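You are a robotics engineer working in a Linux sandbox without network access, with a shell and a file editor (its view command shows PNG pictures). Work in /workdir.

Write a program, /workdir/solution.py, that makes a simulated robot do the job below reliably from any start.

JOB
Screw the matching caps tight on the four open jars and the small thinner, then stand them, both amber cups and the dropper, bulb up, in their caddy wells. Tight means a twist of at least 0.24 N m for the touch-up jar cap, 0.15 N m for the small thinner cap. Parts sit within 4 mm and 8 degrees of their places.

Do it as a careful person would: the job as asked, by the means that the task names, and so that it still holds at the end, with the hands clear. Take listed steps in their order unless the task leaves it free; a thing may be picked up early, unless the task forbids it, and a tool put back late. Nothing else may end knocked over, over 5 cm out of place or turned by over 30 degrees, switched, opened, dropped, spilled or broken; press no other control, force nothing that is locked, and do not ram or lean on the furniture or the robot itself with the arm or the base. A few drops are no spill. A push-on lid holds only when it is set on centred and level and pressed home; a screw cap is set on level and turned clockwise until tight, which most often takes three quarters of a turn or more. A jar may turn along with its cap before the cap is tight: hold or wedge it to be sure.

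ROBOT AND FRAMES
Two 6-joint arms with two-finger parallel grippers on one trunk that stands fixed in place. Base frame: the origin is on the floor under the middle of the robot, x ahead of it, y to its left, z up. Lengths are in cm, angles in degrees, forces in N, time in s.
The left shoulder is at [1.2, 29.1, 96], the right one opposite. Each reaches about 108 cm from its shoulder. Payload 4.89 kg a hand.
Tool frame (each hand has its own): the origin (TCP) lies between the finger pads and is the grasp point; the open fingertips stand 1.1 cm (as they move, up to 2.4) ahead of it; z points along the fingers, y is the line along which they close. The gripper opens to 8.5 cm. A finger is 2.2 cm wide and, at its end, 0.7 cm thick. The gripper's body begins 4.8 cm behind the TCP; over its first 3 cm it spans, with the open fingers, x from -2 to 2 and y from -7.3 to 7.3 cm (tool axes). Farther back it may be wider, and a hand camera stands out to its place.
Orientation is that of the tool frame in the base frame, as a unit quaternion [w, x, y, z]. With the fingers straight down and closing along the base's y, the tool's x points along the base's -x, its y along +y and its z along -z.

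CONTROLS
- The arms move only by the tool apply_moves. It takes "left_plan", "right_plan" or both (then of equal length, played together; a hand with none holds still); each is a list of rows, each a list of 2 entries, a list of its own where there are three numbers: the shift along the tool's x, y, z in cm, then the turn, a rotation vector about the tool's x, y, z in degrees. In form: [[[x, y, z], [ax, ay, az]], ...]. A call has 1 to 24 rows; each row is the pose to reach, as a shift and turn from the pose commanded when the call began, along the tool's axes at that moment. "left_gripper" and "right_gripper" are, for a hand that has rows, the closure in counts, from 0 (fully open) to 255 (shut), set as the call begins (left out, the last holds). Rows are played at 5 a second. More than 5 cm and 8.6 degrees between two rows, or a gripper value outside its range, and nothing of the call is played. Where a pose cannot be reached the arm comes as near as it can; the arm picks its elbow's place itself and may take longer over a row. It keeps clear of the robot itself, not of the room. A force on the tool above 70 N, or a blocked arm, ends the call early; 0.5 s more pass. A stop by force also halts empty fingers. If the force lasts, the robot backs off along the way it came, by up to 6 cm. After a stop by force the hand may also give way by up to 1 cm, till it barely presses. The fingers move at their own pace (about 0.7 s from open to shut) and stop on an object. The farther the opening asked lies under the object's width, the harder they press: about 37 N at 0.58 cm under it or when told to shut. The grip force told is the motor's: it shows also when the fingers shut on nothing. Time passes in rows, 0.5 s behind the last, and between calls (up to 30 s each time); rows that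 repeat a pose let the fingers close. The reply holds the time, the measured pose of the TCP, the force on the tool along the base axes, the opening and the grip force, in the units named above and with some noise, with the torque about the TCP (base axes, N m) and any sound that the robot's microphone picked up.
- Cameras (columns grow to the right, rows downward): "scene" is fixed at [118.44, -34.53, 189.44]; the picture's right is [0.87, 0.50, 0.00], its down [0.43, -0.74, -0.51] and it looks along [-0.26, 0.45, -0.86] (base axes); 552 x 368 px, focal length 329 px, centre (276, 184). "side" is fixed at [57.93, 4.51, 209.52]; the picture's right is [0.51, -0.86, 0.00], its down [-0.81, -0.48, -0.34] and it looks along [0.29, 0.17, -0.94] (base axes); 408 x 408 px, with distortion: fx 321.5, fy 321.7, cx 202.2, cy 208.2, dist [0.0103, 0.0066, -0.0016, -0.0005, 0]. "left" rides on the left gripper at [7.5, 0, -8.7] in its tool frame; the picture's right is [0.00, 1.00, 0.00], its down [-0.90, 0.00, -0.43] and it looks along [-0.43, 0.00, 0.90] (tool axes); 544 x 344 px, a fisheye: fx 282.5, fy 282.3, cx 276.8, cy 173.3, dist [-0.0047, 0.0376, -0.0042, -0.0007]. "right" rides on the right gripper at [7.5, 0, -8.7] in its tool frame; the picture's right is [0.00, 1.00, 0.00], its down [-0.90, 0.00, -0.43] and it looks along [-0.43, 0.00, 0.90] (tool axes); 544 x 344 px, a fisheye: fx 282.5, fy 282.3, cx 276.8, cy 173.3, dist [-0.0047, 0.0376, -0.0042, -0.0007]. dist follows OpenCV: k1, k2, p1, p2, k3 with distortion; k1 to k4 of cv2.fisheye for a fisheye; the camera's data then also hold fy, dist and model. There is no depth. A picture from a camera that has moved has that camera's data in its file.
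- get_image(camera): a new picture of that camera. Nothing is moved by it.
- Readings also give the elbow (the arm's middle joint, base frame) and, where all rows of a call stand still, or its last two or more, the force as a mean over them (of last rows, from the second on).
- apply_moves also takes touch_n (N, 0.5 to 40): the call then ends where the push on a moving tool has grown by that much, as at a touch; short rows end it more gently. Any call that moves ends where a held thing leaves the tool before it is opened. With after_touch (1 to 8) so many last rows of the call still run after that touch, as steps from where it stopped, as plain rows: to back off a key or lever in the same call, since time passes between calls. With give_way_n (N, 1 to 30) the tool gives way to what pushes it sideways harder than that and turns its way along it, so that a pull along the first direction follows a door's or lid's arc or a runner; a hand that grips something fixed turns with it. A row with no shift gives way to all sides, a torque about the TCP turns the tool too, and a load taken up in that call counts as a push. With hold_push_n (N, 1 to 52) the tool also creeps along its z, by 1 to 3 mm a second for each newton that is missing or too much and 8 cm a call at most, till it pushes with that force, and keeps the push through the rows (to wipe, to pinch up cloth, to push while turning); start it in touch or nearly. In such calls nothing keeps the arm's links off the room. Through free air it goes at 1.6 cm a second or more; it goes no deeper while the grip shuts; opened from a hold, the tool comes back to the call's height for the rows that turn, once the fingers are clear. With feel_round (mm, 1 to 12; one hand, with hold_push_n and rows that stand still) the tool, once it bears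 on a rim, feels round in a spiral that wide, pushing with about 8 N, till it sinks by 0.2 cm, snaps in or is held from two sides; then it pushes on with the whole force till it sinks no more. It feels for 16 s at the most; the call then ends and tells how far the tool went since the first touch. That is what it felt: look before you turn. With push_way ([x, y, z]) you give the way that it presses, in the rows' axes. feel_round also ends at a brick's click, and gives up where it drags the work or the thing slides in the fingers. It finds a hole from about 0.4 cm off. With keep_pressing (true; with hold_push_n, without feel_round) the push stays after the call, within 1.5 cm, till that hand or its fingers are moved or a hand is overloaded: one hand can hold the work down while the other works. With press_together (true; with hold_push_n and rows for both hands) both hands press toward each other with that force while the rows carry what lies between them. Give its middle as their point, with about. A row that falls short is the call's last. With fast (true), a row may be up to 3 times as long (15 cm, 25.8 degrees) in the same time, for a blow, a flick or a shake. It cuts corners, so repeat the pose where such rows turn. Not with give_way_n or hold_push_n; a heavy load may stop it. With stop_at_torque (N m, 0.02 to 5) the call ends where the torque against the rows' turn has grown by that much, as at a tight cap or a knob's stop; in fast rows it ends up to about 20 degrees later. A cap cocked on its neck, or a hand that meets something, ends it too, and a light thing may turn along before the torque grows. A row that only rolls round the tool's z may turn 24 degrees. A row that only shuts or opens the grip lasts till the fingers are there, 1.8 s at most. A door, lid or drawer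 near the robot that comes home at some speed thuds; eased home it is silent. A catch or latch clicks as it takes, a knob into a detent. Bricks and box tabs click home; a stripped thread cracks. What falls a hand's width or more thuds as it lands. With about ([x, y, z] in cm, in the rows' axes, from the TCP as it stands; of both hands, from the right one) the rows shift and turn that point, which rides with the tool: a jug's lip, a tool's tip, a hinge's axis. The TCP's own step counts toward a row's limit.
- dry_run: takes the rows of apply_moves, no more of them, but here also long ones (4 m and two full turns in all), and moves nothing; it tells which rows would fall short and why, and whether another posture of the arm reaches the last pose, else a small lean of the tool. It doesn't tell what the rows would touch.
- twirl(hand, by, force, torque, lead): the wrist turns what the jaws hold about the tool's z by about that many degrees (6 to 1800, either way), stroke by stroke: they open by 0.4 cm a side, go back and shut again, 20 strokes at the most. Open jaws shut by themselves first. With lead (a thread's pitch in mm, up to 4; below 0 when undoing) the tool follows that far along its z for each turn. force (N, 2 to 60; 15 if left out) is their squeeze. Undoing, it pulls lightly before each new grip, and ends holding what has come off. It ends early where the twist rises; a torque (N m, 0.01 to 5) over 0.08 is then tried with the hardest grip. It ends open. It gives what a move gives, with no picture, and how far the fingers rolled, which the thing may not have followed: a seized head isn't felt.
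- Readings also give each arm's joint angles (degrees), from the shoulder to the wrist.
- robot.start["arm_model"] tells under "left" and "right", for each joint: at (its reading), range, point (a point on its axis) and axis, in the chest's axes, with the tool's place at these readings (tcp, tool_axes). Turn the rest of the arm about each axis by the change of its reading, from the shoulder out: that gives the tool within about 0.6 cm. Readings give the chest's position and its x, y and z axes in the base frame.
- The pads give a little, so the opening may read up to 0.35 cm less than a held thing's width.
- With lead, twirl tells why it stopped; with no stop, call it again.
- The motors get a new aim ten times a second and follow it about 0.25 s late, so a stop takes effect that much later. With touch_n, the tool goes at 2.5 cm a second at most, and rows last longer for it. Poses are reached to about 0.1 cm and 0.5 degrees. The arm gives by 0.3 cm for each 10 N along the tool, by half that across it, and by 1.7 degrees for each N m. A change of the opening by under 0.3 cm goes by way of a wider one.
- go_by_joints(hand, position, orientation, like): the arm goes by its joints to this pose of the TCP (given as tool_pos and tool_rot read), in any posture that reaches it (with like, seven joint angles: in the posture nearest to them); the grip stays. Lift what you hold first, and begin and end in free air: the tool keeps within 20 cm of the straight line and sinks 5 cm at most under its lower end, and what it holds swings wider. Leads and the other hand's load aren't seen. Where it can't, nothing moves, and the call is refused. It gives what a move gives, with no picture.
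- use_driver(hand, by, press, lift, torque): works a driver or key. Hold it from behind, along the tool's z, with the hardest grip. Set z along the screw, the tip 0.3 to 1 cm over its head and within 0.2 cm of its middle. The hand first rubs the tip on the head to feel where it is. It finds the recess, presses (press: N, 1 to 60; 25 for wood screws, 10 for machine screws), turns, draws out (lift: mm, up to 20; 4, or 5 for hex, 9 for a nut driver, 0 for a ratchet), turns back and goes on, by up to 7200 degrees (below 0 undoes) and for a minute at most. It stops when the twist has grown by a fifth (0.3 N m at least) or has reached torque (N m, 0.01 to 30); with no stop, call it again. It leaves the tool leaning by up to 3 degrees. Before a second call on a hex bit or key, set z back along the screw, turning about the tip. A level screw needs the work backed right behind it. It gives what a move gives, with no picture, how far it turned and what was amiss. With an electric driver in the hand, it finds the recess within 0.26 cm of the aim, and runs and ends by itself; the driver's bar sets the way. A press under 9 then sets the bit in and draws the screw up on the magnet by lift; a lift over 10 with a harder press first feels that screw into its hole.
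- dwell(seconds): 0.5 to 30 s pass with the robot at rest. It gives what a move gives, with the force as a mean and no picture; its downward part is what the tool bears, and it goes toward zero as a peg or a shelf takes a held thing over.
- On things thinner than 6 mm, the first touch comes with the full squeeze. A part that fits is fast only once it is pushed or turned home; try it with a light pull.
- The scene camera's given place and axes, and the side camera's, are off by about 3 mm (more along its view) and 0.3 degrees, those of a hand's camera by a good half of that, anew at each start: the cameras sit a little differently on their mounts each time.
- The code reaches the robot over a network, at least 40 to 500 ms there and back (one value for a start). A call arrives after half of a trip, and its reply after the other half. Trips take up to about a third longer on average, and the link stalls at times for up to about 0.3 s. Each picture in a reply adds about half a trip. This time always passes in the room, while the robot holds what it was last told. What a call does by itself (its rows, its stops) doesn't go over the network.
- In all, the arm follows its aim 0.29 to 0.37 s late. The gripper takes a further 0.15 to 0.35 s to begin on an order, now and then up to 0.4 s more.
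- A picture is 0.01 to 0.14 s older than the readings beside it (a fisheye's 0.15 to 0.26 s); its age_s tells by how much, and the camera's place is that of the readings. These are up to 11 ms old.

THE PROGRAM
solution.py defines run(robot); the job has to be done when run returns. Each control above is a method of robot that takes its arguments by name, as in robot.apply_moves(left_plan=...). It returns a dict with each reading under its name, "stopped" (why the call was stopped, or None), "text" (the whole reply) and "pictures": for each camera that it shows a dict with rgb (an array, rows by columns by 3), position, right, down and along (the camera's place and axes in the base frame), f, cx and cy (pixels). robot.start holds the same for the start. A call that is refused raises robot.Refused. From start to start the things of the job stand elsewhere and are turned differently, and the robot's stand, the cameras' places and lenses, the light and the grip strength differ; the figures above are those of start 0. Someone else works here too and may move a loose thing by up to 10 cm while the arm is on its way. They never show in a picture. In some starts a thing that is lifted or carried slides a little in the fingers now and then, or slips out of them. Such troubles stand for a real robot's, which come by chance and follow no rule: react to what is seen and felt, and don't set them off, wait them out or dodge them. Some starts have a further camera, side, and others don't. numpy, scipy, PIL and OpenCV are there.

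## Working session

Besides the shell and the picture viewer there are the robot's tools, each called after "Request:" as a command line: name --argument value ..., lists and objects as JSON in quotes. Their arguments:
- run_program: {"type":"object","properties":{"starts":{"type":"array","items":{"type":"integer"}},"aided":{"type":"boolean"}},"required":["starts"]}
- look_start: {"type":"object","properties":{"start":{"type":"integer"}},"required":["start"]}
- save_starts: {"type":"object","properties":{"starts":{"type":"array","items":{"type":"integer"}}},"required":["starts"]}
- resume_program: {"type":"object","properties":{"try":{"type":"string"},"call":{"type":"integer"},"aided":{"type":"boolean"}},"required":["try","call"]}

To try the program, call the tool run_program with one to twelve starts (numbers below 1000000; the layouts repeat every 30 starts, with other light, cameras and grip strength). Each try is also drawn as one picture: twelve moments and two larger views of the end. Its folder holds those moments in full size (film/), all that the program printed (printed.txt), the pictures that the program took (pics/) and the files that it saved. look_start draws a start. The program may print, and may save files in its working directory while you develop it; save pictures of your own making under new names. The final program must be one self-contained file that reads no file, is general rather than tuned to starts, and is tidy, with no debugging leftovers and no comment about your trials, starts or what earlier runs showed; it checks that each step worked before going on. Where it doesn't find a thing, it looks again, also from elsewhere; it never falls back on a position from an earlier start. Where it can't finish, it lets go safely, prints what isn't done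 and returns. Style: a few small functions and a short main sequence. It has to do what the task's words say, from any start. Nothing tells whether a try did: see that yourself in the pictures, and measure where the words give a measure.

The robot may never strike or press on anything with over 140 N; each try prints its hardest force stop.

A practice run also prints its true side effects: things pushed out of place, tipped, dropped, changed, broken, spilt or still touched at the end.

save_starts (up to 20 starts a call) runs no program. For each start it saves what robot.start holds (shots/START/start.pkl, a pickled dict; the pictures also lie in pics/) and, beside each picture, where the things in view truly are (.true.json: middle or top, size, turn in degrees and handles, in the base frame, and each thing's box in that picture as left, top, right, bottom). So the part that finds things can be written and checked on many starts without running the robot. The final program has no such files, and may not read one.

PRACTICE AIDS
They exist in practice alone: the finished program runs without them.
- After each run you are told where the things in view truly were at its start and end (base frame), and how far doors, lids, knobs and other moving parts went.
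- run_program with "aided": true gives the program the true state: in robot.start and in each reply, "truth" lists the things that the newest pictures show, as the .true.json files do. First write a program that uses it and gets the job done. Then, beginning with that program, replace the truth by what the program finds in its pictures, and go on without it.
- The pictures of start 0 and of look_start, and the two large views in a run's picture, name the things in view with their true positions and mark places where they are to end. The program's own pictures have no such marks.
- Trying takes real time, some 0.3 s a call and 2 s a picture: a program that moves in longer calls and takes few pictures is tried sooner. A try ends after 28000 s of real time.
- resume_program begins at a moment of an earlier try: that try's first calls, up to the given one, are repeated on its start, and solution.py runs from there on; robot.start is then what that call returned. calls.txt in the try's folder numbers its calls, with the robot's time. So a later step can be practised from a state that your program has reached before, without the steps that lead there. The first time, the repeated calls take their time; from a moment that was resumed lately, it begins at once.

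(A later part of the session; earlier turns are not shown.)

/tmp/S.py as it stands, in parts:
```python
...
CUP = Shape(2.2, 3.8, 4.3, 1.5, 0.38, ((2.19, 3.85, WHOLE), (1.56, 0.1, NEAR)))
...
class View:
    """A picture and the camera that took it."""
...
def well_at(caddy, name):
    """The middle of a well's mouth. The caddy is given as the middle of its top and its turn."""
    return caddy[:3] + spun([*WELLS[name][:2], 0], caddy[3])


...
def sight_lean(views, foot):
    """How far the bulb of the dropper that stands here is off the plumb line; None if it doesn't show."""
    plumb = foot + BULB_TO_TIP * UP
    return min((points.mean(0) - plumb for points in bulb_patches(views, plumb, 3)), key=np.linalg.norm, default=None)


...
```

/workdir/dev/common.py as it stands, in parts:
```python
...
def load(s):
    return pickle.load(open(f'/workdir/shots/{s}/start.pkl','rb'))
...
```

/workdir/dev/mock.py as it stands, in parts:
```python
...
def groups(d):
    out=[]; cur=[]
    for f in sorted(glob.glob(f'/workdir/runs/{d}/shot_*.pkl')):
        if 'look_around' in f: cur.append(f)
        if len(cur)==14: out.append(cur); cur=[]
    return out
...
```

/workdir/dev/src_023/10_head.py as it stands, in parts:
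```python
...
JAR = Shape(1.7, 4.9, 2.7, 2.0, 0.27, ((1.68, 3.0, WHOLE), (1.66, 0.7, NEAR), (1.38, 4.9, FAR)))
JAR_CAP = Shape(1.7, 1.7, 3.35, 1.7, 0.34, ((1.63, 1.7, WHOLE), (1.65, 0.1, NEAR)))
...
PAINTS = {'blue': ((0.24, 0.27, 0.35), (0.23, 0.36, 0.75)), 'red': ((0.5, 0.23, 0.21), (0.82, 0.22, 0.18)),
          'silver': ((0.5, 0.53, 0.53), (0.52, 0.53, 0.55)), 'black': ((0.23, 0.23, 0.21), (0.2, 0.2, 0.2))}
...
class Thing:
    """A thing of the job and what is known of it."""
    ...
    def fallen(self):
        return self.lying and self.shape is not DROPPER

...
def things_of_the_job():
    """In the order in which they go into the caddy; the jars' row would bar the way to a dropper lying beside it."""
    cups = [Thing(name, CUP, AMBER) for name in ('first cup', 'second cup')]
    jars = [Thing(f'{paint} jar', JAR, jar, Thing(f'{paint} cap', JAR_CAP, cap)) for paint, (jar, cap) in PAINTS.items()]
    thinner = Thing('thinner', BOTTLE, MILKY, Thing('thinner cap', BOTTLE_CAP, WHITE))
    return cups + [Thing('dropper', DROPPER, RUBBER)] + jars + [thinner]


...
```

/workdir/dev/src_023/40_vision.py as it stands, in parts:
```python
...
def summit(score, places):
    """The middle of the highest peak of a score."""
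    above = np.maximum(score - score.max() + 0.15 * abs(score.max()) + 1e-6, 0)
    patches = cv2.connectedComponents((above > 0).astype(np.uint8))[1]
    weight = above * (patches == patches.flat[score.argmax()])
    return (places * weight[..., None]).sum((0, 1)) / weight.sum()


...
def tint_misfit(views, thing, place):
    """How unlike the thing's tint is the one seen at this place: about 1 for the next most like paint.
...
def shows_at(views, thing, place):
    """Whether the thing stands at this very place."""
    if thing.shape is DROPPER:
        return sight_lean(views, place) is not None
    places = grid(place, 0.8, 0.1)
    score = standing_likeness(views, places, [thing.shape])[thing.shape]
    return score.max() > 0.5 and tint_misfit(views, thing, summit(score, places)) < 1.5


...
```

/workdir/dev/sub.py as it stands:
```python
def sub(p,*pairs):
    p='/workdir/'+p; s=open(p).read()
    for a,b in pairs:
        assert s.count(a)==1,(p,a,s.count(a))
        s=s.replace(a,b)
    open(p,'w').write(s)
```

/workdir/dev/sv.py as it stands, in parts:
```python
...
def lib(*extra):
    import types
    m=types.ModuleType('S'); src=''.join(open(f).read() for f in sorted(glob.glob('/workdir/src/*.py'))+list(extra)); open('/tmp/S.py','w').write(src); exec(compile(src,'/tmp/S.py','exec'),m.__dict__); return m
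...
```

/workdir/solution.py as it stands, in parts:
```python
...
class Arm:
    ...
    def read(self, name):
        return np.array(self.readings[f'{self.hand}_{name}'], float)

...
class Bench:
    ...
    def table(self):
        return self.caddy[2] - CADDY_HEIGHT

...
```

```bash
cd /workdir && cat src/50_plan.py src/60_look.py
```

```text
# ---------------------------------------------------------------- the table, and ways to grip what is on it

TILTS, UPRIGHT_DROPPER_TILTS, STAND_UP_TILTS = (0, 15, -15, 30, -30, 45, -45), (43, 52), (45, -45)
DETOUR = 4      # the cost of carrying a thing elsewhere first
Grip = namedtuple('Grip', 'cost arm tilt heading')
Errand = namedtuple('Errand', 'cost taker carrier spot pointing', defaults=(None,) * 4)


class Bench:
    """The arms, and what is known of the table before them."""

    def __init__(self, robot):
        readings = dict(robot.start)
        self.robot, self.arms = robot, [Arm(robot, hand, readings) for hand in MIRROR]
        self.things = things_of_the_job()
        self.caddy = np.r_[WORK_AREA, 0.0]
        self.clutter = np.zeros((0, 3))     # points over places that are not bare table
        self.footholds = []                 # places where things have stood: there is table between them
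        self.surveys, self.first_views = 0, []

    @property
    def table(self):
        return self.caddy[2] - CADDY_HEIGHT

    def other(self, arm):
        return self.arms[arm is self.arms[0]]

    def with_caps(self):
        return self.things + [thing.cap for thing in self.things if thing.cap]

    def floor_of_well(self, thing):
        return well_at(self.caddy, thing.name) - WELL_DEPTH * UP

    def grips(self, tilts=TILTS):
        return [Grip(abs(tilt) / 30, arm, tilt, None) for arm in self.arms for tilt in tilts]

    def obstacles(self, but=None):
        """Points on the caddy and on the things of the job, but for the one of this name."""
        top = (grid((0, 0, 0), 1, 0.1) * [*CADDY_HALF, 0]).reshape(-1, 3)
        outlines = [thing.outline() for thing in self.with_caps() if thing.name != but and thing.place is not None]
        return np.vstack([self.caddy[:3] + spun(top, self.caddy[3]), *outlines])

    def free_spots(self, thing):
        """Places on the table where the thing could stand, each with a cost for want of room; cheapest first."""
        spots = grid([*self.caddy[:2], self.table], 42, 1.5).reshape(-1, 3)
        spots = spots[Delaunay(np.array(self.footholds)[:, :2]).find_simplex(spots[:, :2]) >= 0]
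        taken = cKDTree(np.vstack([self.obstacles(thing.name), self.clutter])[:, :2])
        footprint = np.unique(np.vstack([thing.outline() - thing.place, UP])[:, :2], axis=0)
        rooms = taken.query(spots[:, None, :2] + footprint)[0].min(1)
        costs = np.maximum(0, 3 - rooms) + apart(spots, thing.place) / 100
        return [(costs[index], spots[index]) for index in costs.argsort() if rooms[index] > 1.2]


def awkwardness(bench, arm, poses, thing):
    """The cost of handling the thing in each pose: the higher, the less room there is; inf where it won't do."""
    costs, opening = np.full(len(poses), np.inf), opening_for(thing.cap.shape if thing.cap else thing.shape)
    within_reach = np.flatnonzero(reachable(arm.hand, poses) & reachable(arm.hand, shifted(poses, RISE)))
    obstacles = bench.obstacles(thing.name) if len(within_reach) else None
    for index in within_reach:
        room = clearance(poses[index], opening, obstacles)
        if room > 0.3:
            costs[index] = max(0, 1.5 - room) + 0.5 * max(0, 1 - clearance(poses[index], opening, bench.clutter))
    return costs


def lying_pose(arm, thing, place, tilt):
    """The pose that grips the top end of a thing lying at this place, with the fingers slanting toward its foot."""
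    heading = wrapped(thing.pointing + 180 * (tilt < 0), neutral_heading(arm.hand, place))
    height = max(thing.lying.height, GRIP_DEPTH + 0.2)
    return pose_for(place, foot_in_hand(thing.shape._replace(height=height), tilt), heading, tilt)


def regrips(bench, grips, thing, place, turning=False):
    """Those grips that also work for the thing at this place, each at its best heading there, cheapest first.

    For turning a cap on, all headings have to work, and the first of a clockwise turn is given."""
    shape, options = thing.closure.shape if turning else thing.shape, []
    for cost, arm, tilt, _ in grips:
        neutral = neutral_heading(arm.hand, place)
        if thing.lying:
            poses = lying_pose(arm, thing, place, tilt)[None]
        else:
            poses = pose_for(place, foot_in_hand(shape, tilt), neutral + HEADINGS, tilt)
        costs = awkwardness(bench, arm, poses, thing)
        best = -1 if turning else (costs + np.abs(poses[:, 3] - neutral) / 1000).argmin()
        options.append(Grip(cost + (costs.max() if turning else costs[best]), arm, tilt, poses[best, 3]))
    return sorted((grip for grip in options if grip.cost < np.inf), key=lambda grip: grip.cost)


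def plan_detour(bench, grips, carriers, thing, turning):
    """The best errand in which one of the carriers brings the thing to a spot where one of the grips works."""
    best = Errand(np.inf)
    for crowding, spot in bench.free_spots(thing) if grips and carriers else ():
        if DETOUR + crowding + grips[0].cost + carriers[0].cost + 0.1 > best.cost:
            break
        takers = regrips(bench, grips, thing, spot, turning)
        bringers = takers and regrips(bench, carriers, thing, spot)
        cost = DETOUR + crowding + takers[0].cost + bringers[0].cost if bringers else np.inf
        if cost < best.cost:
            best = Errand(cost, takers[0], bringers[0], spot, thing.pointing)
    return best


def plan_errand(bench, grips, thing, turning=False):
    """The best of the grips for the thing. If none works where it is, also where to carry it first, and how.

    A lying thing may be turned on the way."""
    takers = regrips(bench, grips, thing, thing.place, turning)
    if takers:
        return Errand(takers[0].cost, takers[0])
    carriers = regrips(bench, bench.grips(), thing, thing.place)
    for pointing in (thing.pointing, 90, -90) if thing.lying else (None,):
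        errand = plan_detour(bench, grips, carriers, thing.posed(pointing), turning)
        if errand.taker:
            break
    return errand


def tipped(grip, thing):
    """The grip on a lying thing once it stands, from that on it as it lies, or the other way round."""
    return grip._replace(tilt=grip.tilt - np.sign(grip.tilt) * (90 - thing.lying.slope)) if thing.lying else grip


def stowing_grips(bench, thing):
    """The grips with which the thing, taken from the table, can be put into its well."""
    grips = bench.grips(UPRIGHT_DROPPER_TILTS if thing.lying else TILTS)
    return [tipped(grip, thing) for grip in regrips(bench, grips, thing.posed(None), bench.floor_of_well(thing))]


def room_for(bench, grip, thing):
    """The best free spot on which the thing can be set down with this grip, and the grip as it is there."""
    for _, spot in bench.free_spots(thing):
        for there in regrips(bench, [grip], thing, spot):
            return spot, there
    raise Setback(f'there is no room for the {thing.name}')


# ---------------------------------------------------------------- moving about and looking

TALLEST = 11.8      # over the table, of all that stands in the work area
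SURVEY_AIMS = np.array([(-9, -32), (9, -32), (9, -10), (-9, -10)])      # the right hand's, in the caddy's frame
CALIBRATION_LOOKS = ((0, 25), (70, 0), (150, -15))                      # heading from the neutral one, and tilt


def cross_over(bench, arm, goal, **options):
    """Goes to the goal, or to above it, at a height that is clear of everything."""
    height = bench.table + TALLEST + arm.hang
    way = [drawn_in(arm.hand, raised(pose, height)) for pose in (arm.pose, goal)]
    pace = BRISK if not arm.load else GENTLE if arm.load.cap else LADEN
    arm.move(*way[int(arm.pose[2] > height - 1):], pace=pace, **options)


def travel(bench, arm, goal, **options):
    """Crosses over, with the other arm out of the way."""
    other = bench.other(arm)
    if apart(other.pose, other.rest) > 3:
        cross_over(bench, other, other.rest)
    cross_over(bench, arm, goal, **options)


def look_at(bench, arm, target, heading, tilt=0, distance=24):
    """A view of the target, from the reachable pose nearest to this heading and tilt; past the load, if there is one."""
    headings, tilts = np.meshgrid(neutral_heading(arm.hand, target) + HEADINGS, np.arange(-45, 46, 5))
    rays = np.array([(-0.2, -0.28, 0.94), (-0.2, 0.28, 0.94)] if arm.load else [(-0.22, 0, 0.975)])
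    poses = np.array([pose_for(target, HAND_CAMERA + distance * ray, headings, tilts) for ray in rays])
    poses = raised(poses.reshape(-1, 5), bench.table + TALLEST + arm.hang)
    poses = poses[reachable(arm.hand, poses)]
    if not len(poses):
        raise Setback(f'the {arm.hand} hand gets no view')
    travel(bench, arm, poses[(np.abs(poses[:, 3:] - [heading, tilt]) @ [1, 6]).argmin()])
    return arm.view()


def look_around(bench, arm):
    """Views of the arm's half of the table and of the caddy; each survey takes them from somewhat elsewhere."""
    mirror, turn = MIRROR[arm.hand], (bench.caddy[3] + 90) % 180 - 90
    middle = bench.caddy[:3] + min(bench.surveys, 3) * direction(137.0 * bench.surveys)
    aims = [middle + spun([x, y * mirror, -CADDY_HEIGHT], turn) for x, y in SURVEY_AIMS]
    outward = neutral_heading(arm.hand, middle)
    return ([look_at(bench, arm, aim, turn, distance=34) for aim in aims]
            + [look_at(bench, arm, middle, outward + mirror * heading, tilt) for heading, tilt in CALIBRATION_LOOKS])


def glimpse_caddy(bench, views):
    """Takes the best likeness to the caddy in these views and the fixed cameras' as its rough pose."""
    for camera in bench.robot.start['pictures'].keys() - MIRROR.keys():
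        views = views + [View(bench.robot.get_image(camera=camera)['pictures'][camera])]
    score, caddy = max((spot_caddy(view, WORK_AREA, 36) for view in views), key=lambda match: match[0])
    if score > 0.4:
        bench.caddy = caddy


def find_caddy(bench, views):
    """Fits the caddy's exact pose, and with it the hand cameras' mounts, to views, {hand: views}."""
    caddy, mounts, agreeing = calibrate(views, bench.caddy, {arm.hand: arm.mount for arm in bench.arms})
    if agreeing < sum(1 if thing.stowed else 4.5 for thing in bench.things):    # empty wells show much better
        glimpse_caddy(bench, sum(views.values(), []))
        raise Setback('the caddy is not where it seemed to be')
    bench.caddy = caddy
    for arm in bench.arms:
        arm.mount = mounts[arm.hand]


def find_things(bench, views):
    """Finds the things on the table. Those that do not clearly stand there may be in their wells or have fallen over."""
    middle = np.r_[bench.caddy[:2], bench.table]
    places = grid(middle, 48, 0.2)
    sought = [thing for thing in bench.with_caps() if not thing.stowed and thing.shape is not DROPPER]
    found = sight_standing(views, sought, places, ~over_caddy(places, bench.caddy, 1)) if sought else {}
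    bench.footholds += [sighting.place for sighting in found.values()]
    bench.footholds += [*middle + spun([[-5, -9, 0], [-5, 9, 0], [5, 0, 0]], bench.caddy[3])]
    for thing in bench.with_caps():
        _, thing.place, thing.pointing = found.get(thing, UNSEEN)
        if thing.shape is DROPPER and not thing.stowed:
            thing.place, thing.pointing = sight_dropper(views, middle, 48, bench.caddy)
    for thing in bench.things:
        if thing.place is None and not thing.needs_tightening:
            thing.stowed = shows_at(views, thing, bench.floor_of_well(thing))
            thing.place = bench.floor_of_well(thing) if thing.stowed else None
        if thing.shape is DROPPER:
            thing.lean = sight_lean(views, thing.place) if thing.stowed else 0 * UP
        elif thing.shape in LYING and not thing.stowed and found.get(thing, UNSEEN).fit < 0.75:
            find_fallen(bench, views, thing, grid(middle, 48, 0.3), found.get(thing, UNSEEN))


def find_fallen(bench, views, thing, places, rival=UNSEEN):
    """Takes the thing to lie on its side at one of the places, unless the rival sighting is better."""
    fallen = sight_fallen(views, thing, places, bench.obstacles(thing.name), bench.first_views)
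    _, thing.place, thing.pointing = max(rival, fallen, key=lambda sighting: sighting.fit)


def find_clutter(bench, views):
    """Notes what else lies on the table. Nothing of it is touched."""
    places = grid([*bench.caddy[:2], bench.table], 48, 0.4)
    points = places[::2, ::2][sight_clutter(views, places)[::2, ::2]] + 2 * UP
    known = cKDTree(bench.obstacles()[:, :2]).query(points[:, :2])[0] < 2
    bench.clutter = points[~known]


def survey(bench):
    """Looks the table over with both hands and finds everything anew."""
    if not bench.surveys:
        glimpse_caddy(bench, [])
    try:
        views = {arm.hand: look_around(bench, arm) for arm in bench.arms}
    finally:
        bench.surveys += 1
    find_caddy(bench, views)
    views = sum(views.values(), [])
    bench.first_views = bench.first_views or views
    find_things(bench, views)
    find_clutter(bench, views)


def look_again(bench, grip, thing):
    """Takes the thing's exact place from a close look."""
    view = look_at(bench, grip.arm, thing.outline().mean(0), grip.heading)
    if thing.shape is DROPPER:
        thing.place, thing.pointing = sight_dropper([view], thing.place, 4, bench.caddy)
    elif thing.lying:
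        find_fallen(bench, [view], thing, grid(thing.place, 0.3, 0.15))
    else:
        thing.place = confirm(view, thing)
    if thing.place is None:
        raise Setback(f'the {thing.name} is not where it was')
```

```bash
cd /workdir && cat src/70_skills.py src/80_main.py; cat dev/hook.py; cat dev/wells.py
```

```text
# ---------------------------------------------------------------- picking, placing and fitting

MOST_DABS = 20


def load_at(grip, point):
    """The pose of this grip that brings the load's foot to the point."""
    return pose_for(point, grip.arm.foot, grip.heading, grip.tilt)


def come_down(bench, arm, goal, **options):
    """Travels to above the goal and comes down to it. Returns how far above it something was touched; else 0."""
    travel(bench, arm, shifted(goal, RISE), **options)
    return arm.lower(goal)


def grasp(bench, arm, pose, thing):
    if come_down(bench, arm, pose, opening=opening_for(thing.shape) + 2 * np.linalg.norm(thing.lean)) > 0.5:
        raise Setback(f'the fingers met something on their way down to the {thing.name}')
    arm.settle(pose, 0.15)
    arm.squeeze(CUP_SQUEEZE if thing.shape is CUP else SHUT)
    if not arm.holds(thing.shape.top_width):
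        raise Setback(f'the fingers did not close on the {thing.name}')


def pick_up(bench, grip, thing):
    look_again(bench, grip, thing)
    if thing.lying:
        pose = lying_pose(grip.arm, thing, thing.place, grip.tilt)
    else:
        pose = pose_for(thing.place, foot_in_hand(thing.shape, grip.tilt), grip.heading, grip.tilt)
    grasp(bench, grip.arm, pose, thing)
    grip.arm.take(thing, thing.place)


def set_down(bench, arm, pose):
    """Lowers the load till the table bears it, with the hand at about this pose, and lets go."""
    short = come_down(bench, arm, shifted(pose, -UP))
    if not 0.2 < short < 2.2:
        bench.clutter = np.vstack([bench.clutter, arm.point(arm.foot)])
        raise Setback(f'the {arm.load.name} did not come to rest on the table')
    arm.load.place = np.r_[arm.point(arm.foot)[:2], bench.table]
    arm.release()


def fetch(bench, grips, thing, turning=False):
    """Returns the best of the grips for the thing, after carrying it to where that works if need be."""
    _, taker, carrier, spot, pointing = plan_errand(bench, grips, thing, turning)
    if not taker:
        raise Setback(f'no hand gets at the {thing.name}')
    if carrier:
        pick_up(bench, regrips(bench, [carrier], thing, thing.place)[0], thing)
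        set_down(bench, carrier.arm, load_at(carrier, spot))
        thing.pointing = pointing
    return taker


def count_as_standing(arm):
    """The load, taken as it lay, is to come down on its foot."""
    thing = arm.load
    arm.foot = arm.foot + axis_point(thing.lying, thing.pointing, 0) @ tool_axes(arm.origin) * [1, 0, 1]
    thing.pointing = None


def stand_up(bench, thing):
    """Takes a thing that has fallen over by its top end and tips it back onto its foot."""
    start = fetch(bench, bench.grips(STAND_UP_TILTS), thing)
    spot, end = room_for(bench, tipped(start, thing), thing.posed(None))
    pick_up(bench, start, thing)
    count_as_standing(end.arm)
    set_down(bench, end.arm, load_at(end, spot))


def feel_down(bench, grip, point, height):
    """Lowers the load's foot toward a point, down to this height over it. Returns whether it touched.

    A touch tells how far the load has slid up or down in the fingers."""
    arm = grip.arm
    short = come_down(bench, arm, load_at(grip, point + height * UP))
    if short + height > 1.3:
        raise Setback(f'the {arm.load.name} met something on its way down')
    if short:
        arm.foot = arm.foot - (short + height) * UP @ arm.axes
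    return bool(short)


def dab(arm, pose, fit):
    """Hops over to the pose, where the load would just touch, and bears down. Returns how far it sinks."""
    hop, press = shifted(pose, 0.35 * UP), shifted(pose, -0.25 * UP)
    arm.follow([np.r_[arm.pose[:2], hop[2], arm.pose[3:]], hop, hop, press, press, press])
    for _ in range(5):
        if arm.read('contact_force')[2] < 0.5 * fit.push and pose[2] - arm.pose[2] < fit.depth + 0.9:
            arm.press_down(fit.push)
    return pose[2] - arm.pose[2]


def after_miss(belief, spots, arm, fit):
    """The belief in each spot as the right one, after a miss: it is not here, and it lies where the lever points."""
    foot, force = arm.point(arm.foot), arm.read('contact_force')
    moment = 100 * arm.read('moment') - np.cross(foot - arm.pose[:3], force)
    push, distance = max(force[2], 1), apart(spots, foot) + 1e-6
    misfit = apart(fit.lever * (spots - foot) / distance[..., None], np.cross(UP, moment) / push)
    belief = belief * (0.05 + np.exp(-0.5 * (misfit / (0.5 + 2.5 / push)) ** 2))
    belief = belief * (1 - 0.8 * np.exp(-0.5 * (distance / fit.slack) ** 2))
    return cv2.GaussianBlur(belief / belief.max(), (0, 0), 1.5)


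def home_in(grip, mouth, twiddle=0):
    """Dabs the load onto the mouth, each time where it most likely goes in, till it does; sliding would drag the work.

    The hand turns by the twiddle between dabs."""
    arm, fit = grip.arm, FITS[grip.arm.load.shape]
    spots = grid(mouth, 1.1, 0.02)
    belief = (1 + (apart(spots, mouth) / 0.4) ** 2) ** -2
    for count in range(MOST_DABS):
        aim = summit(cv2.GaussianBlur(belief, (0, 0), 5), spots)
        sunk = dab(arm, load_at(grip._replace(heading=grip.heading - twiddle * count), aim), fit)
        if sunk > fit.depth + 0.9:
            break
        if sunk > 0.6 * fit.depth:
            return
        arm.foot = arm.foot + min(sunk, 0) * UP @ arm.axes     # an early touch: the load has slid down in the fingers
        belief = after_miss(belief, spots, arm, fit)
    raise Setback(f'the {arm.load.name} did not go home')


# ---------------------------------------------------------------- the steps of the job

MEETING_POINT = np.array([66.0, -8.0, 96.0])    # where the left hand holds a vessel whose cap the right one turns


def seat_cap(bench, turn, vessel):
    """Sets the held cap on the neck. It first touches down off centre, where it cannot go on, to feel the rim."""
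    arm, cap, mouth = turn.arm, vessel.cap, vessel.place + vessel.shape.height * UP
    if not feel_down(bench, turn, mouth + 0.5 * direction(turn.heading + 90), -1.0):
        raise Setback(f'the {vessel.name} is not where it was')
    home_in(turn, mouth, twiddle=5)
    seat, arm.foot = mouth - FITS[cap.shape].depth * UP, foot_in_hand(cap.shape, 0)
    if np.linalg.norm(arm.point(arm.foot) - seat) > 0.4:    # it has slid in the fingers and would not turn true
        arm.release()
        grasp(bench, arm, pose_for(seat, arm.foot, turn.heading, 0), cap)
        arm.load = cap


def start_thread(arm):
    """Turns the seated cap as far as the wrist goes. It sinks meanwhile if the thread has taken."""
    arm.press_down(12)
    height, angle = arm.pose[2], min(arm.roll_left, 300)
    arm.roll(angle, hold_push_n=12)
    if not 0.1 < height - arm.pose[2] < 0.6:
        arm.roll(-angle, hold_push_n=4)
        raise Setback(f'the {arm.load.name} did not take the thread')


def put_cap_on(bench, vessel):
    """Screws the cap on loosely and lifts the vessel by it. Returns the arm that did."""
    cap = vessel.cap
    grips = [min(bench.grips([0]), key=lambda grip: 1.2 * plan_errand(bench, [grip], vessel, turning=True).cost
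                 + plan_errand(bench, [grip], cap).cost)]
    turn = fetch(bench, grips, vessel, turning=True)
    pick_up(bench, fetch(bench, grips, cap), cap)
    look_again(bench, turn, vessel)
    seat_cap(bench, turn, vessel)
    start_thread(turn.arm)
    vessel.shape, vessel.tint, vessel.cap = vessel.closure.shape, cap.tint, None
    turn.arm.take(vessel, np.r_[turn.arm.point(turn.arm.foot)[:2], bench.table])
    return turn.arm


def hold_still(holder, vessel):
    holder.squeeze(SHUT)
    if not holder.holds(2 * vessel.shape.radius - 0.15):
        raise Setback(f'the other hand did not close on the {vessel.name}')


def turn_tight(arm, holder, vessel):
    """Turns the cap in long strokes while it runs freely, then in short steps. Returns the twist reached."""
    twist = 0.0
    for _ in range(30):
        if arm.roll_left < 12:
            holder.stay(opening=6.5)
            arm.roll(-300)
            hold_still(holder, vessel)
        if twist < 0.06:
            arm.roll(min(arm.roll_left - 6, 190), per_row=8, stop_at_torque=0.08)
        arm.roll(4 if twist < 0.6 * vessel.closure.twist else 2.5, per_row=2)
        if apart(arm.read('contact_force'), holder.read('contact_force')) / 2 > 9:
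            raise Setback(f'the {vessel.name} does not turn true between the hands')
        twist = (arm.read('moment')[2] - holder.read('moment')[2]) / 2
        if twist > vessel.closure.twist:
            break
    return twist


def tighten(bench, arm, vessel):
    """Turns the cap tight in mid-air, while the other hand holds the vessel from the side."""
    holder, mirror = bench.other(arm), MIRROR[arm.hand]
    meeting, waist = MEETING_POINT * [1, mirror, 1], arm.foot - [0, 0, vessel.closure.hold_height]
    travel(bench, arm, pose_for(meeting, waist, neutral_heading(arm.hand, meeting) + 160, 0))
    hold = pose_for(arm.point(waist), [0, 0, 1.0], -50 * mirror, 80)
    before = shifted(hold, -8 * tool_axes(hold)[:, 2])
    holder.move(before, pace=BRISK, opening=6.5)
    holder.move(hold)
    holder.settle(hold, 0.12)
    hold_still(holder, vessel)
    vessel.needs_tightening = turn_tight(arm, holder, vessel) < 1.25 * vessel.closure.least_twist
    holder.stay(opening=6.5)
    holder.move(before)
    if vessel.needs_tightening:
        raise Setback(f'the cap of the {vessel.name} did not come tight')


def close(bench, vessel):
    if vessel.fallen:
        stand_up(bench, vessel)
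    if vessel.cap:
        arm = put_cap_on(bench, vessel)
    else:
        grip = fetch(bench, bench.grips([0]), vessel)
        pick_up(bench, grip, vessel)
        arm = grip.arm
    tighten(bench, arm, vessel)
    set_down(bench, arm, arm.origin)


def stow(bench, thing):
    floor = bench.floor_of_well(thing)
    start = fetch(bench, stowing_grips(bench, thing), thing)
    end = regrips(bench, [tipped(start, thing)], thing.posed(None), floor)[0]
    pick_up(bench, start, thing)
    if thing.lying:
        count_as_standing(end.arm)
    view = look_at(bench, end.arm, floor + WELL_DEPTH * UP, end.heading)
    mouth = sight_wells(view, bench.caddy, [thing.name], 0.8).get(thing.name)
    if mouth is None:
        raise Setback(f'the well for the {thing.name} is not where it was')
    feel_down(bench, end, mouth, 0.5)
    home_in(end, mouth)
    thing.place, thing.stowed = floor, True
    end.arm.release()
    if not shows_at([look_at(bench, end.arm, floor + thing.shape.height * UP, end.heading)], thing, floor):
        raise Setback(f'the {thing.name} does not show in its well')


def straighten(bench, dropper):
    """Takes the dropper, which leans in its well, by the bulb and swings it upright."""
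    grips = regrips(bench, bench.grips(), dropper, dropper.place)
    if not grips:
        raise Setback(f'no hand gets at the {dropper.name}')
    _, arm, tilt, heading = grips[0]
    pivot, in_hand = dropper.place + UP, foot_in_hand(DROPPER._replace(height=BULB_TO_TIP - 0.8), tilt)
    slant = np.degrees(dropper.lean @ direction(heading) / (BULB_TO_TIP - 1))
    grasp(bench, arm, pose_for(pivot, in_hand, heading, tilt - slant), dropper)
    arm.move(pose_for(pivot + 0.15 * UP, in_hand, heading, tilt))
    arm.release()
    dropper.lean = 0 * UP


def free_hands(bench):
    """Backs the empty hands away from whatever they were at, and sets down what is still held."""
    for arm in sorted(bench.arms, key=lambda arm: arm.load is not None):
        if arm.load:
            put_back(bench, arm)
        elif arm.pose[2] < bench.table + TALLEST or arm.pose[4] > 60:
            arm.stay(opening=arm.opening + ELBOW_ROOM)
            arm.move(drawn_in(arm.hand, shifted(arm.pose, -8 * arm.axes[:, 2])))


def put_back(bench, arm):
    """Sets the load down where it was taken, or on a free spot if that has proved blocked."""
    pose, thing = arm.origin, arm.load
    foot = pose[:3] + tool_axes(pose) @ arm.foot
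    if apart(bench.clutter, foot).min(initial=9) < 1:
        thing.place = foot
        spot, grip = room_for(bench, Grip(0, arm, pose[4], None), thing)
        pose = load_at(grip, spot)
    arm.rise()
    set_down(bench, arm, pose)


# ---------------------------------------------------------------- the job

MOST_SETBACKS, MOST_ROUNDS = 5, 20


def to_do(bench):
    """The things that do not yet stand right in their wells and are still worth another try."""
    return [thing for thing in bench.things if not thing.done and thing.setbacks < MOST_SETBACKS]


def attempt(step, bench, thing):
    try:
        step(bench, thing)
    except Setback:
        thing.setbacks += 1
        raise


def require_seen(bench, thing):
    for part in filter(None, (thing, thing.cap)):
        if part.place is None:
            raise Setback(f'the {part.name} is not to be seen')


def within_grasp(bench, thing):
    """Whether a hand gets at the thing now; if not, others may have to be cleared away first."""
    grips = bench.grips(STAND_UP_TILTS) if thing.fallen else stowing_grips(bench, thing)
    return plan_errand(bench, grips, thing).taker is not None


def work(bench):
    """All caps first, starting with those that lie nearest to their vessels; then the caddy."""
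    for thing in to_do(bench):
        attempt(require_seen, bench, thing)
    vessels = [thing for thing in to_do(bench) if thing.needs_tightening]
    for vessel in sorted(vessels, key=lambda vessel: apart(vessel.place, (vessel.cap or vessel).place)):
        attempt(close, bench, vessel)
    while to_do(bench):
        thing = next((thing for thing in to_do(bench) if within_grasp(bench, thing)), to_do(bench)[0])
        attempt(straighten if thing.stowed else stand_up if thing.fallen else stow, bench, thing)


def wind_up(bench):
    try:
        free_hands(bench)
        for arm in bench.arms:
            cross_over(bench, arm, arm.rest)
    except Setback as setback:
        print(f'Setback: {setback}.')
    for thing in bench.things:
        if thing.needs_tightening:
            print(f'Not done: the {thing.name} is not closed tight.')
        if not thing.done:
            print(f'Not done: the {thing.name} does not stand upright in its well.')


def run(robot):
    """Looks and works in rounds, till a look shows everything in its well."""
    bench = Bench(robot)
    for _ in range(MOST_ROUNDS):
        try:
            free_hands(bench)
            survey(bench)
            if not to_do(bench):
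                break
            work(bench)
        except Setback as setback:
            print(f'Setback: {setback}.')
    wind_up(bench)


# ---- development logging
import sys, pickle, time, traceback
np.set_printoptions(suppress=True, linewidth=250, precision=2)
_N=[0]; _SEEN={}; _B=[None]
def _short(n): return n.replace('touch-up ','').replace('small thinner','thi').replace('amber measuring ','').replace('paint ','')
def _log(arm,tag):
    r=arm.readings; h=arm.hand; p=arm.pose
    extra=[l[:160] for l in r['text'].split('\n') if l and not l.startswith(('clock','left_','right_','chest','stopped','left joints allow','right joints allow'))]
    T=[(_short(t['name']),t['centre'],t.get('yaw'),t.get('tilt')) for t in r.get('truth') or [] if apart(t['centre'],p)<6 and 'caddy' not in t['name']]
    rel=''
    if arm.load and r.get('truth'):
        c=[np.array(t['centre']) for t in r['truth'] if 'caddy' not in t['name']]
        if c:
            c=min(c,key=lambda c:np.linalg.norm(c-p[:3])); rel=f'rel{((c-p[:3])@arm.axes).round(1)}'
    print(f"t{r['clock']} {h[0]} {tag} p{p} F{r[h+'_contact_force']} M{r[h+'_moment']} w{arm.opening} g{r[h+'_grasp_force']}",rel,(r['stopped'] or '')[:130],extra or '',str(T).replace("'",'').replace(',',''))
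_play=Arm.play
def _logged_play(self,rows,opening=None,**o):
    try: return _play(self,rows,opening,**o)
    finally: _log(self,' '.join(f'{k}={v}' for k,v in o.items() if k not in('push_way',) and v)+(f' open={opening:.1f}' if opening is not None else '')+f' n{len(rows)}')
Arm.play=_logged_play
def _view(self):
    r=self.robot.get_image(camera=self.hand); _N[0]+=1; who=[f.name for f in traceback.extract_stack()]
    tag=next((w for w in ('look_around','look_again','stow') if w in who),'x')
    b=_B[0]
    pickle.dump({'pic':r['pictures'][self.hand],'cam':self.hand,'truth':r.get('truth'),'pose':self.pose,'axes':self.axes,'mount':self.mount,'caddy':b.caddy,'load':self.load and self.load.name,'foot':self.foot,
                 'things':[(t.name,t.place,t.stowed,t.cap is not None) for t in b.with_caps()]},open(f'shot_{_N[0]:03d}_{tag}.pkl','wb'))
    print('SHOT',_N[0],tag); _SEEN['truth']=r.get('truth')
    return View(r['pictures'][self.hand],self.mount)
Arm.view=_view
def _err(place):
    T=_SEEN.get('truth')
    if place is None or not T: return None
    t=min(T,key=lambda t:apart(t['centre'],place)); return _short(t['name']),(place[:2]-t['centre'][:2]).round(2)
def _wrap(name,after=None,before=None):
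    f=globals()[name]
    def g(*a,**k):
        if before: print('>>',name,before(*a,**k))
        t0=time.process_time(); out=f(*a,**k)
        if after: print('<<',name,after(out,*a,**k),f'cpu{time.process_time()-t0:.1f}')
        return out
    globals()[name]=g
_g=lambda g:g and f'{g.arm.hand} tilt {g.tilt:.0f} head {g.heading:.0f} cost {g.cost:.1f}'
_wrap('close',before=lambda b,t:t.name); _wrap('stow',before=lambda b,t:t.name); _wrap('tighten',before=lambda b,a,t:t.name)
_wrap('pick_up',before=lambda b,g,t:(t.name,_g(g))); _wrap('set_down',before=lambda b,a,p:(a.load.name,p))
_wrap('feel_down',after=lambda o,b,g,p,h:(o,g.arm.foot)); _wrap('straighten',before=lambda b,t:t.lean); _wrap('grasp',before=lambda b,a,p,t:t.name); _wrap('sight_lean',after=lambda o,*a:o)
_wrap('home_in',before=lambda g,m,**k:(g.arm.load.name,_g(g),m,g.arm.foot),after=lambda *a,**k:'home')
_wrap('dab',after=lambda o,a,p,f:f'sunk {o:.2f} at {a.point(a.foot)} lever {np.cross(UP,100*a.read("moment")-np.cross(a.axes@a.foot,a.read("contact_force")))[:2]/max(a.read("contact_force")[2],1)}')
_wrap('turn_tight',after=lambda o,*a:o)
_wrap('confirm',after=lambda o,v,t:(t.name,t.place,o,_err(o),[round(pinpoint(v,t.place,t.shape.arcs,w)[1]/t.shape.usual_score,2) for w in (.4,2)],round(tint_misfit([v],t,t.place if o is None else o),2)))
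_wrap('sight_dropper',after=lambda o,*a:o); _wrap('sight_fallen',after=lambda o,v,t,*a:(t.name,o,_err(o[1]))); _wrap('sight_standing',after=lambda o,*a:{t.name:round(float(s.fit),2) for t,s in o.items()}); _wrap('stand_up',before=lambda b,t:(t.name,t.place,t.pointing)); _wrap('ways_to_lie',after=lambda o,*a:[(round(float(s),3),p[:2],round(float(a))) for s,p,a in o[:4]])
def _sa(v,t,p):
    if t.shape is DROPPER: return None
    P=grid(p,.8,.1); s=standing_likeness(v,P,[t.shape])[t.shape]; return round(float(s.max()),2),round(tint_misfit(v,t,summit(s,P)),2),(summit(s,P)-p)[:2]
_wrap('shows_at',after=lambda o,v,t,p:(t.name,bool(o),_sa(v,t,p)))
_wrap('calibrate',after=lambda o,v,r,m:(r,o))
_wrap('glimpse_caddy',after=lambda o,b,v:b.caddy)
_wrap('survey',after=lambda o,b:[(t.name,None if t.place is None else t.place[:2],t.stowed) for t in b.with_caps()])
_init=Bench.__init__
def _binit(self,robot): _init(self,robot); _B[0]=self
Bench.__init__=_binit
_run=run
def run(robot):
    out=sys.stdout; sys.stdout=open('log.txt','w',buffering=1); pickle.dump(robot.start,open('start.pkl','wb'))
    try: _run(robot)
    except Exception: print('CRASH',traceback.format_exc())
    finally:
        sys.stdout=out; L=open('log.txt').read().split('\n')
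        for l in L:
            if l.startswith(('Setback','Not done','CRASH')): print(l[:150])
        print('clock',_B[0].arms[0].readings['clock'],'surveys',_B[0].surveys,'dabs',sum(l.startswith('<< dab') for l in L),'twists',[l.split()[2][:4] for l in L if l.startswith('<< turn_tight')])
import sys; sys.path.insert(0,'dev')
from mock import *
import re,os
S=lib(); out=[]
things=S.things_of_the_job()
for t in things:
    if t.cap: t.shape,t.tint,t.cap=t.closure.shape,t.cap.tint,None
def sa(V,t,p):
    P=S.grid(p,.8,.1); s=S.standing_likeness(V,P,[t.shape])[t.shape]; return float(s.max()),float(S.tint_misfit(V,t,S.summit(s,P)))
D=sorted(os.path.basename(d) for d in glob.glob('runs/0*_start*') if re.search('/0(13|18|2[0-3])',d))
for d in D[int(sys.argv[1])::2]:
    G=groups(d)
    for k,g in list(enumerate(G))[1:4]+list(enumerate(G))[4:][-1:]:
        sh=[pickle.load(open(f,'rb')) for f in g]; V=[S.View(s['pic'],s['mount']) for s in sh]; c=sh[0]['caddy']
        T=[t for s in sh for t in s['truth'] or []]
        for t in things:
            p=S.well_at(c,t.name)-S.WELL_DEPTH*S.UP
            full=any(S.apart(u['centre'],p)<.7 and 'caddy' not in u['name'] for u in T)
            out.append((d,k,t.name,full,*((S.sight_lean(V,p) is not None,0) if t.shape is S.DROPPER else sa(V,t,p))))
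pickle.dump(out,open(f'/tmp/w{sys.argv[1]}.pkl','wb'))
```

```bash
cd /workdir && cat dev/sub.py && python3 - <<'E'
import sys; sys.path.insert(0,'dev')
from sub import sub
sub('src/40_vision.py',("""    return score.max() > 0.5 and tint_misfit(views, thing, summit(score, places)) < 1.5
""","""    fit = score.max() - 0.5 * tint_misfit(views, thing, summit(score, places))
    return fit > (0.3 if thing.shape is CUP else 0.69)      # an empty well is somewhat like a cap
"""))
import pickle,os
for i in (0,1):
    f=f'/tmp/w{i}.pkl'
    if os.path.exists(f):
        for r in pickle.load(open(f,'rb')):
            if r[2]=='dropper' and r[3]!=r[4]: print(r)
E
awk 'length>120{print FILENAME":"FNR": "length}' src/*.py; python3 -m pyflakes --version; ls runs | tail -30
```

```text
def sub(p,*pairs):
    p='/workdir/'+p; s=open(p).read()
    for a,b in pairs:
        assert s.count(a)==1,(p,a,s.count(a))
        s=s.replace(a,b)
    open(p,'w').write(s)
('018_start20', 3, 'dropper', False, True, 0)
src/10_head.py:114: 121
src/60_look.py:25: 121
src/60_look.py:68: 121
016_start10
017_start18
017_start19
018_start20
018_start21
018_start22
018_start23
018_start24
018_start25
018_start26
018_start27
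018_start28
018_start29
019_start24
019_start25
019_start28
019_start29
020_start20
020_start24
020_start3
021_start1
021_start13
021_start4
021_start9
022_start0
022_start19
022_start4
023_start0
023_start28
023_start4
python3.13: No module named pyflakes
```

```bash
cd /workdir && cat dev/mock.py && python3 - <<'E'
import sys; sys.path.insert(0,'dev')
from mock import *
S=lib()
G=groups('018_start20'); g=G[3]
sh=[pickle.load(open(f,'rb')) for f in g]; V=[S.View(s['pic'],s['mount']) for s in sh]; c=sh[0]['caddy']
p=S.well_at(c,'dropper')-S.WELL_DEPTH*S.UP
print(p,S.sight_lean(V,p))
print({(u['name'],tuple(u['centre'])) for s in sh for u in s['truth'] or [] if 'drop' in u['name']})
E
```

```text
import sys; sys.path.insert(0,'/workdir/dev')
from sv import *
def groups(d):
    out=[]; cur=[]
    for f in sorted(glob.glob(f'/workdir/runs/{d}/shot_*.pkl')):
        if 'look_around' in f: cur.append(f)
        if len(cur)==14: out.append(cur); cur=[]
    return out
def bench_at(S,d,k,prepare=None):
    class R: start=pickle.load(open(f'/workdir/runs/{d}/start.pkl','rb'))
    b=S.Bench(R); G=groups(d); load=lambda g:[pickle.load(open(f,'rb')) for f in g]
    sh=load(G[k]); nxt=load(G[min(k+1,len(G)-1)]); mounts={s['cam']:s['mount'] for s in nxt}; b.caddy=nxt[0]['caddy']
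    V=lambda sh:[S.View(s['pic'],mounts[s['cam']]) for s in sh]
    b.first_views=V(load(G[0])); S.find_things(b,b.first_views)
    if prepare: prepare(b)
    views=V(sh)
    if k: S.find_things(b,views)
    S.find_clutter(b,views); return b,views,sh
[86.67  1.12 74.73] [-1.44 -0.47 -0.  ]
{('paint dropper', (86.0, 0.8, 79.9))}
```

```bash
cd /workdir && python3 - <<'E'
import sys; sys.path.insert(0,'dev')
from sub import sub
sub('src/10_head.py',("""    jars = [Thing(f'{paint} jar', JAR, jar, Thing(f'{paint} cap', JAR_CAP, cap)) for paint, (jar, cap) in PAINTS.items()]
""","""    jars = [Thing(f'{paint} jar', JAR, jar, Thing(f'{paint} cap', JAR_CAP, cap))
            for paint, (jar, cap) in PAINTS.items()]
"""))
sub('src/60_look.py',('''    """A view of the target, from the reachable pose nearest to this heading and tilt; past the load, if there is one."""''',
'''    """A view of the target, past any load, from the reachable pose nearest to this heading and tilt."""'''),
('''    """Finds the things on the table. Those that do not clearly stand there may be in their wells or have fallen over."""''',
'''    """Finds the things on the table. Those that do not clearly stand there may be in their wells or lie fallen."""'''))
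E
dev/build.sh && python3 - <<'E'
import ast,re,collections
src=open('/workdir/solution.py').read(); t=ast.parse(src)
loads=collections.Counter()
for n in ast.walk(t):
    if isinstance(n,ast.Name) and isinstance(n.ctx,ast.Load): loads[n.id]+=1
    if isinstance(n,ast.Attribute) and isinstance(n.ctx,ast.Load): loads[n.attr]+=1
for n in ast.walk(t):
    names=[]
    if isinstance(n,(ast.FunctionDef,ast.ClassDef)): names=[n.name]
    if isinstance(n,ast.Name) and isinstance(n.ctx,ast.Store): names=[n.id]
    if isinstance(n,ast.Attribute) and isinstance(n.ctx,ast.Store): names=[n.attr]
    if isinstance(n,ast.alias): names=[n.asname or n.name]
    for x in names:
        if not loads[x] and x!='_': print('unused',x,getattr(n,'lineno',None))
for f in ast.walk(t):
    if isinstance(f,ast.FunctionDef):
        used={n.id for n in ast.walk(f) if isinstance(n,ast.Name) and isinstance(n.ctx,ast.Load)}
        for a in f.args.args:
            if a.arg not in used and a.arg!='self': print('unused arg',f.name,a.arg)
        for n in ast.walk(f):
            if isinstance(n,ast.Name) and isinstance(n.ctx,ast.Store) and n.id not in used and n.id!='_': print('unused local',f.name,n.id)
        L=f.end_lineno-f.lineno+1
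        if L>19: print('long',f.name,L)
print(max(map(len,src.split('\n'))))
E
grep -n -B3 -A3 '^# ------' solution.py | grep -c '^[0-9]*-$'; grep -n "open(\|pickle\|truth" solution.py
```

```text
1391 solution.py
unused run 1379
unused __init__ 74
unused __init__ 284
unused __init__ 419
unused __init__ 496
unused __init__ 787
long calibrate 21
long find_things 20
unused arg require_seen bench
120
36
```

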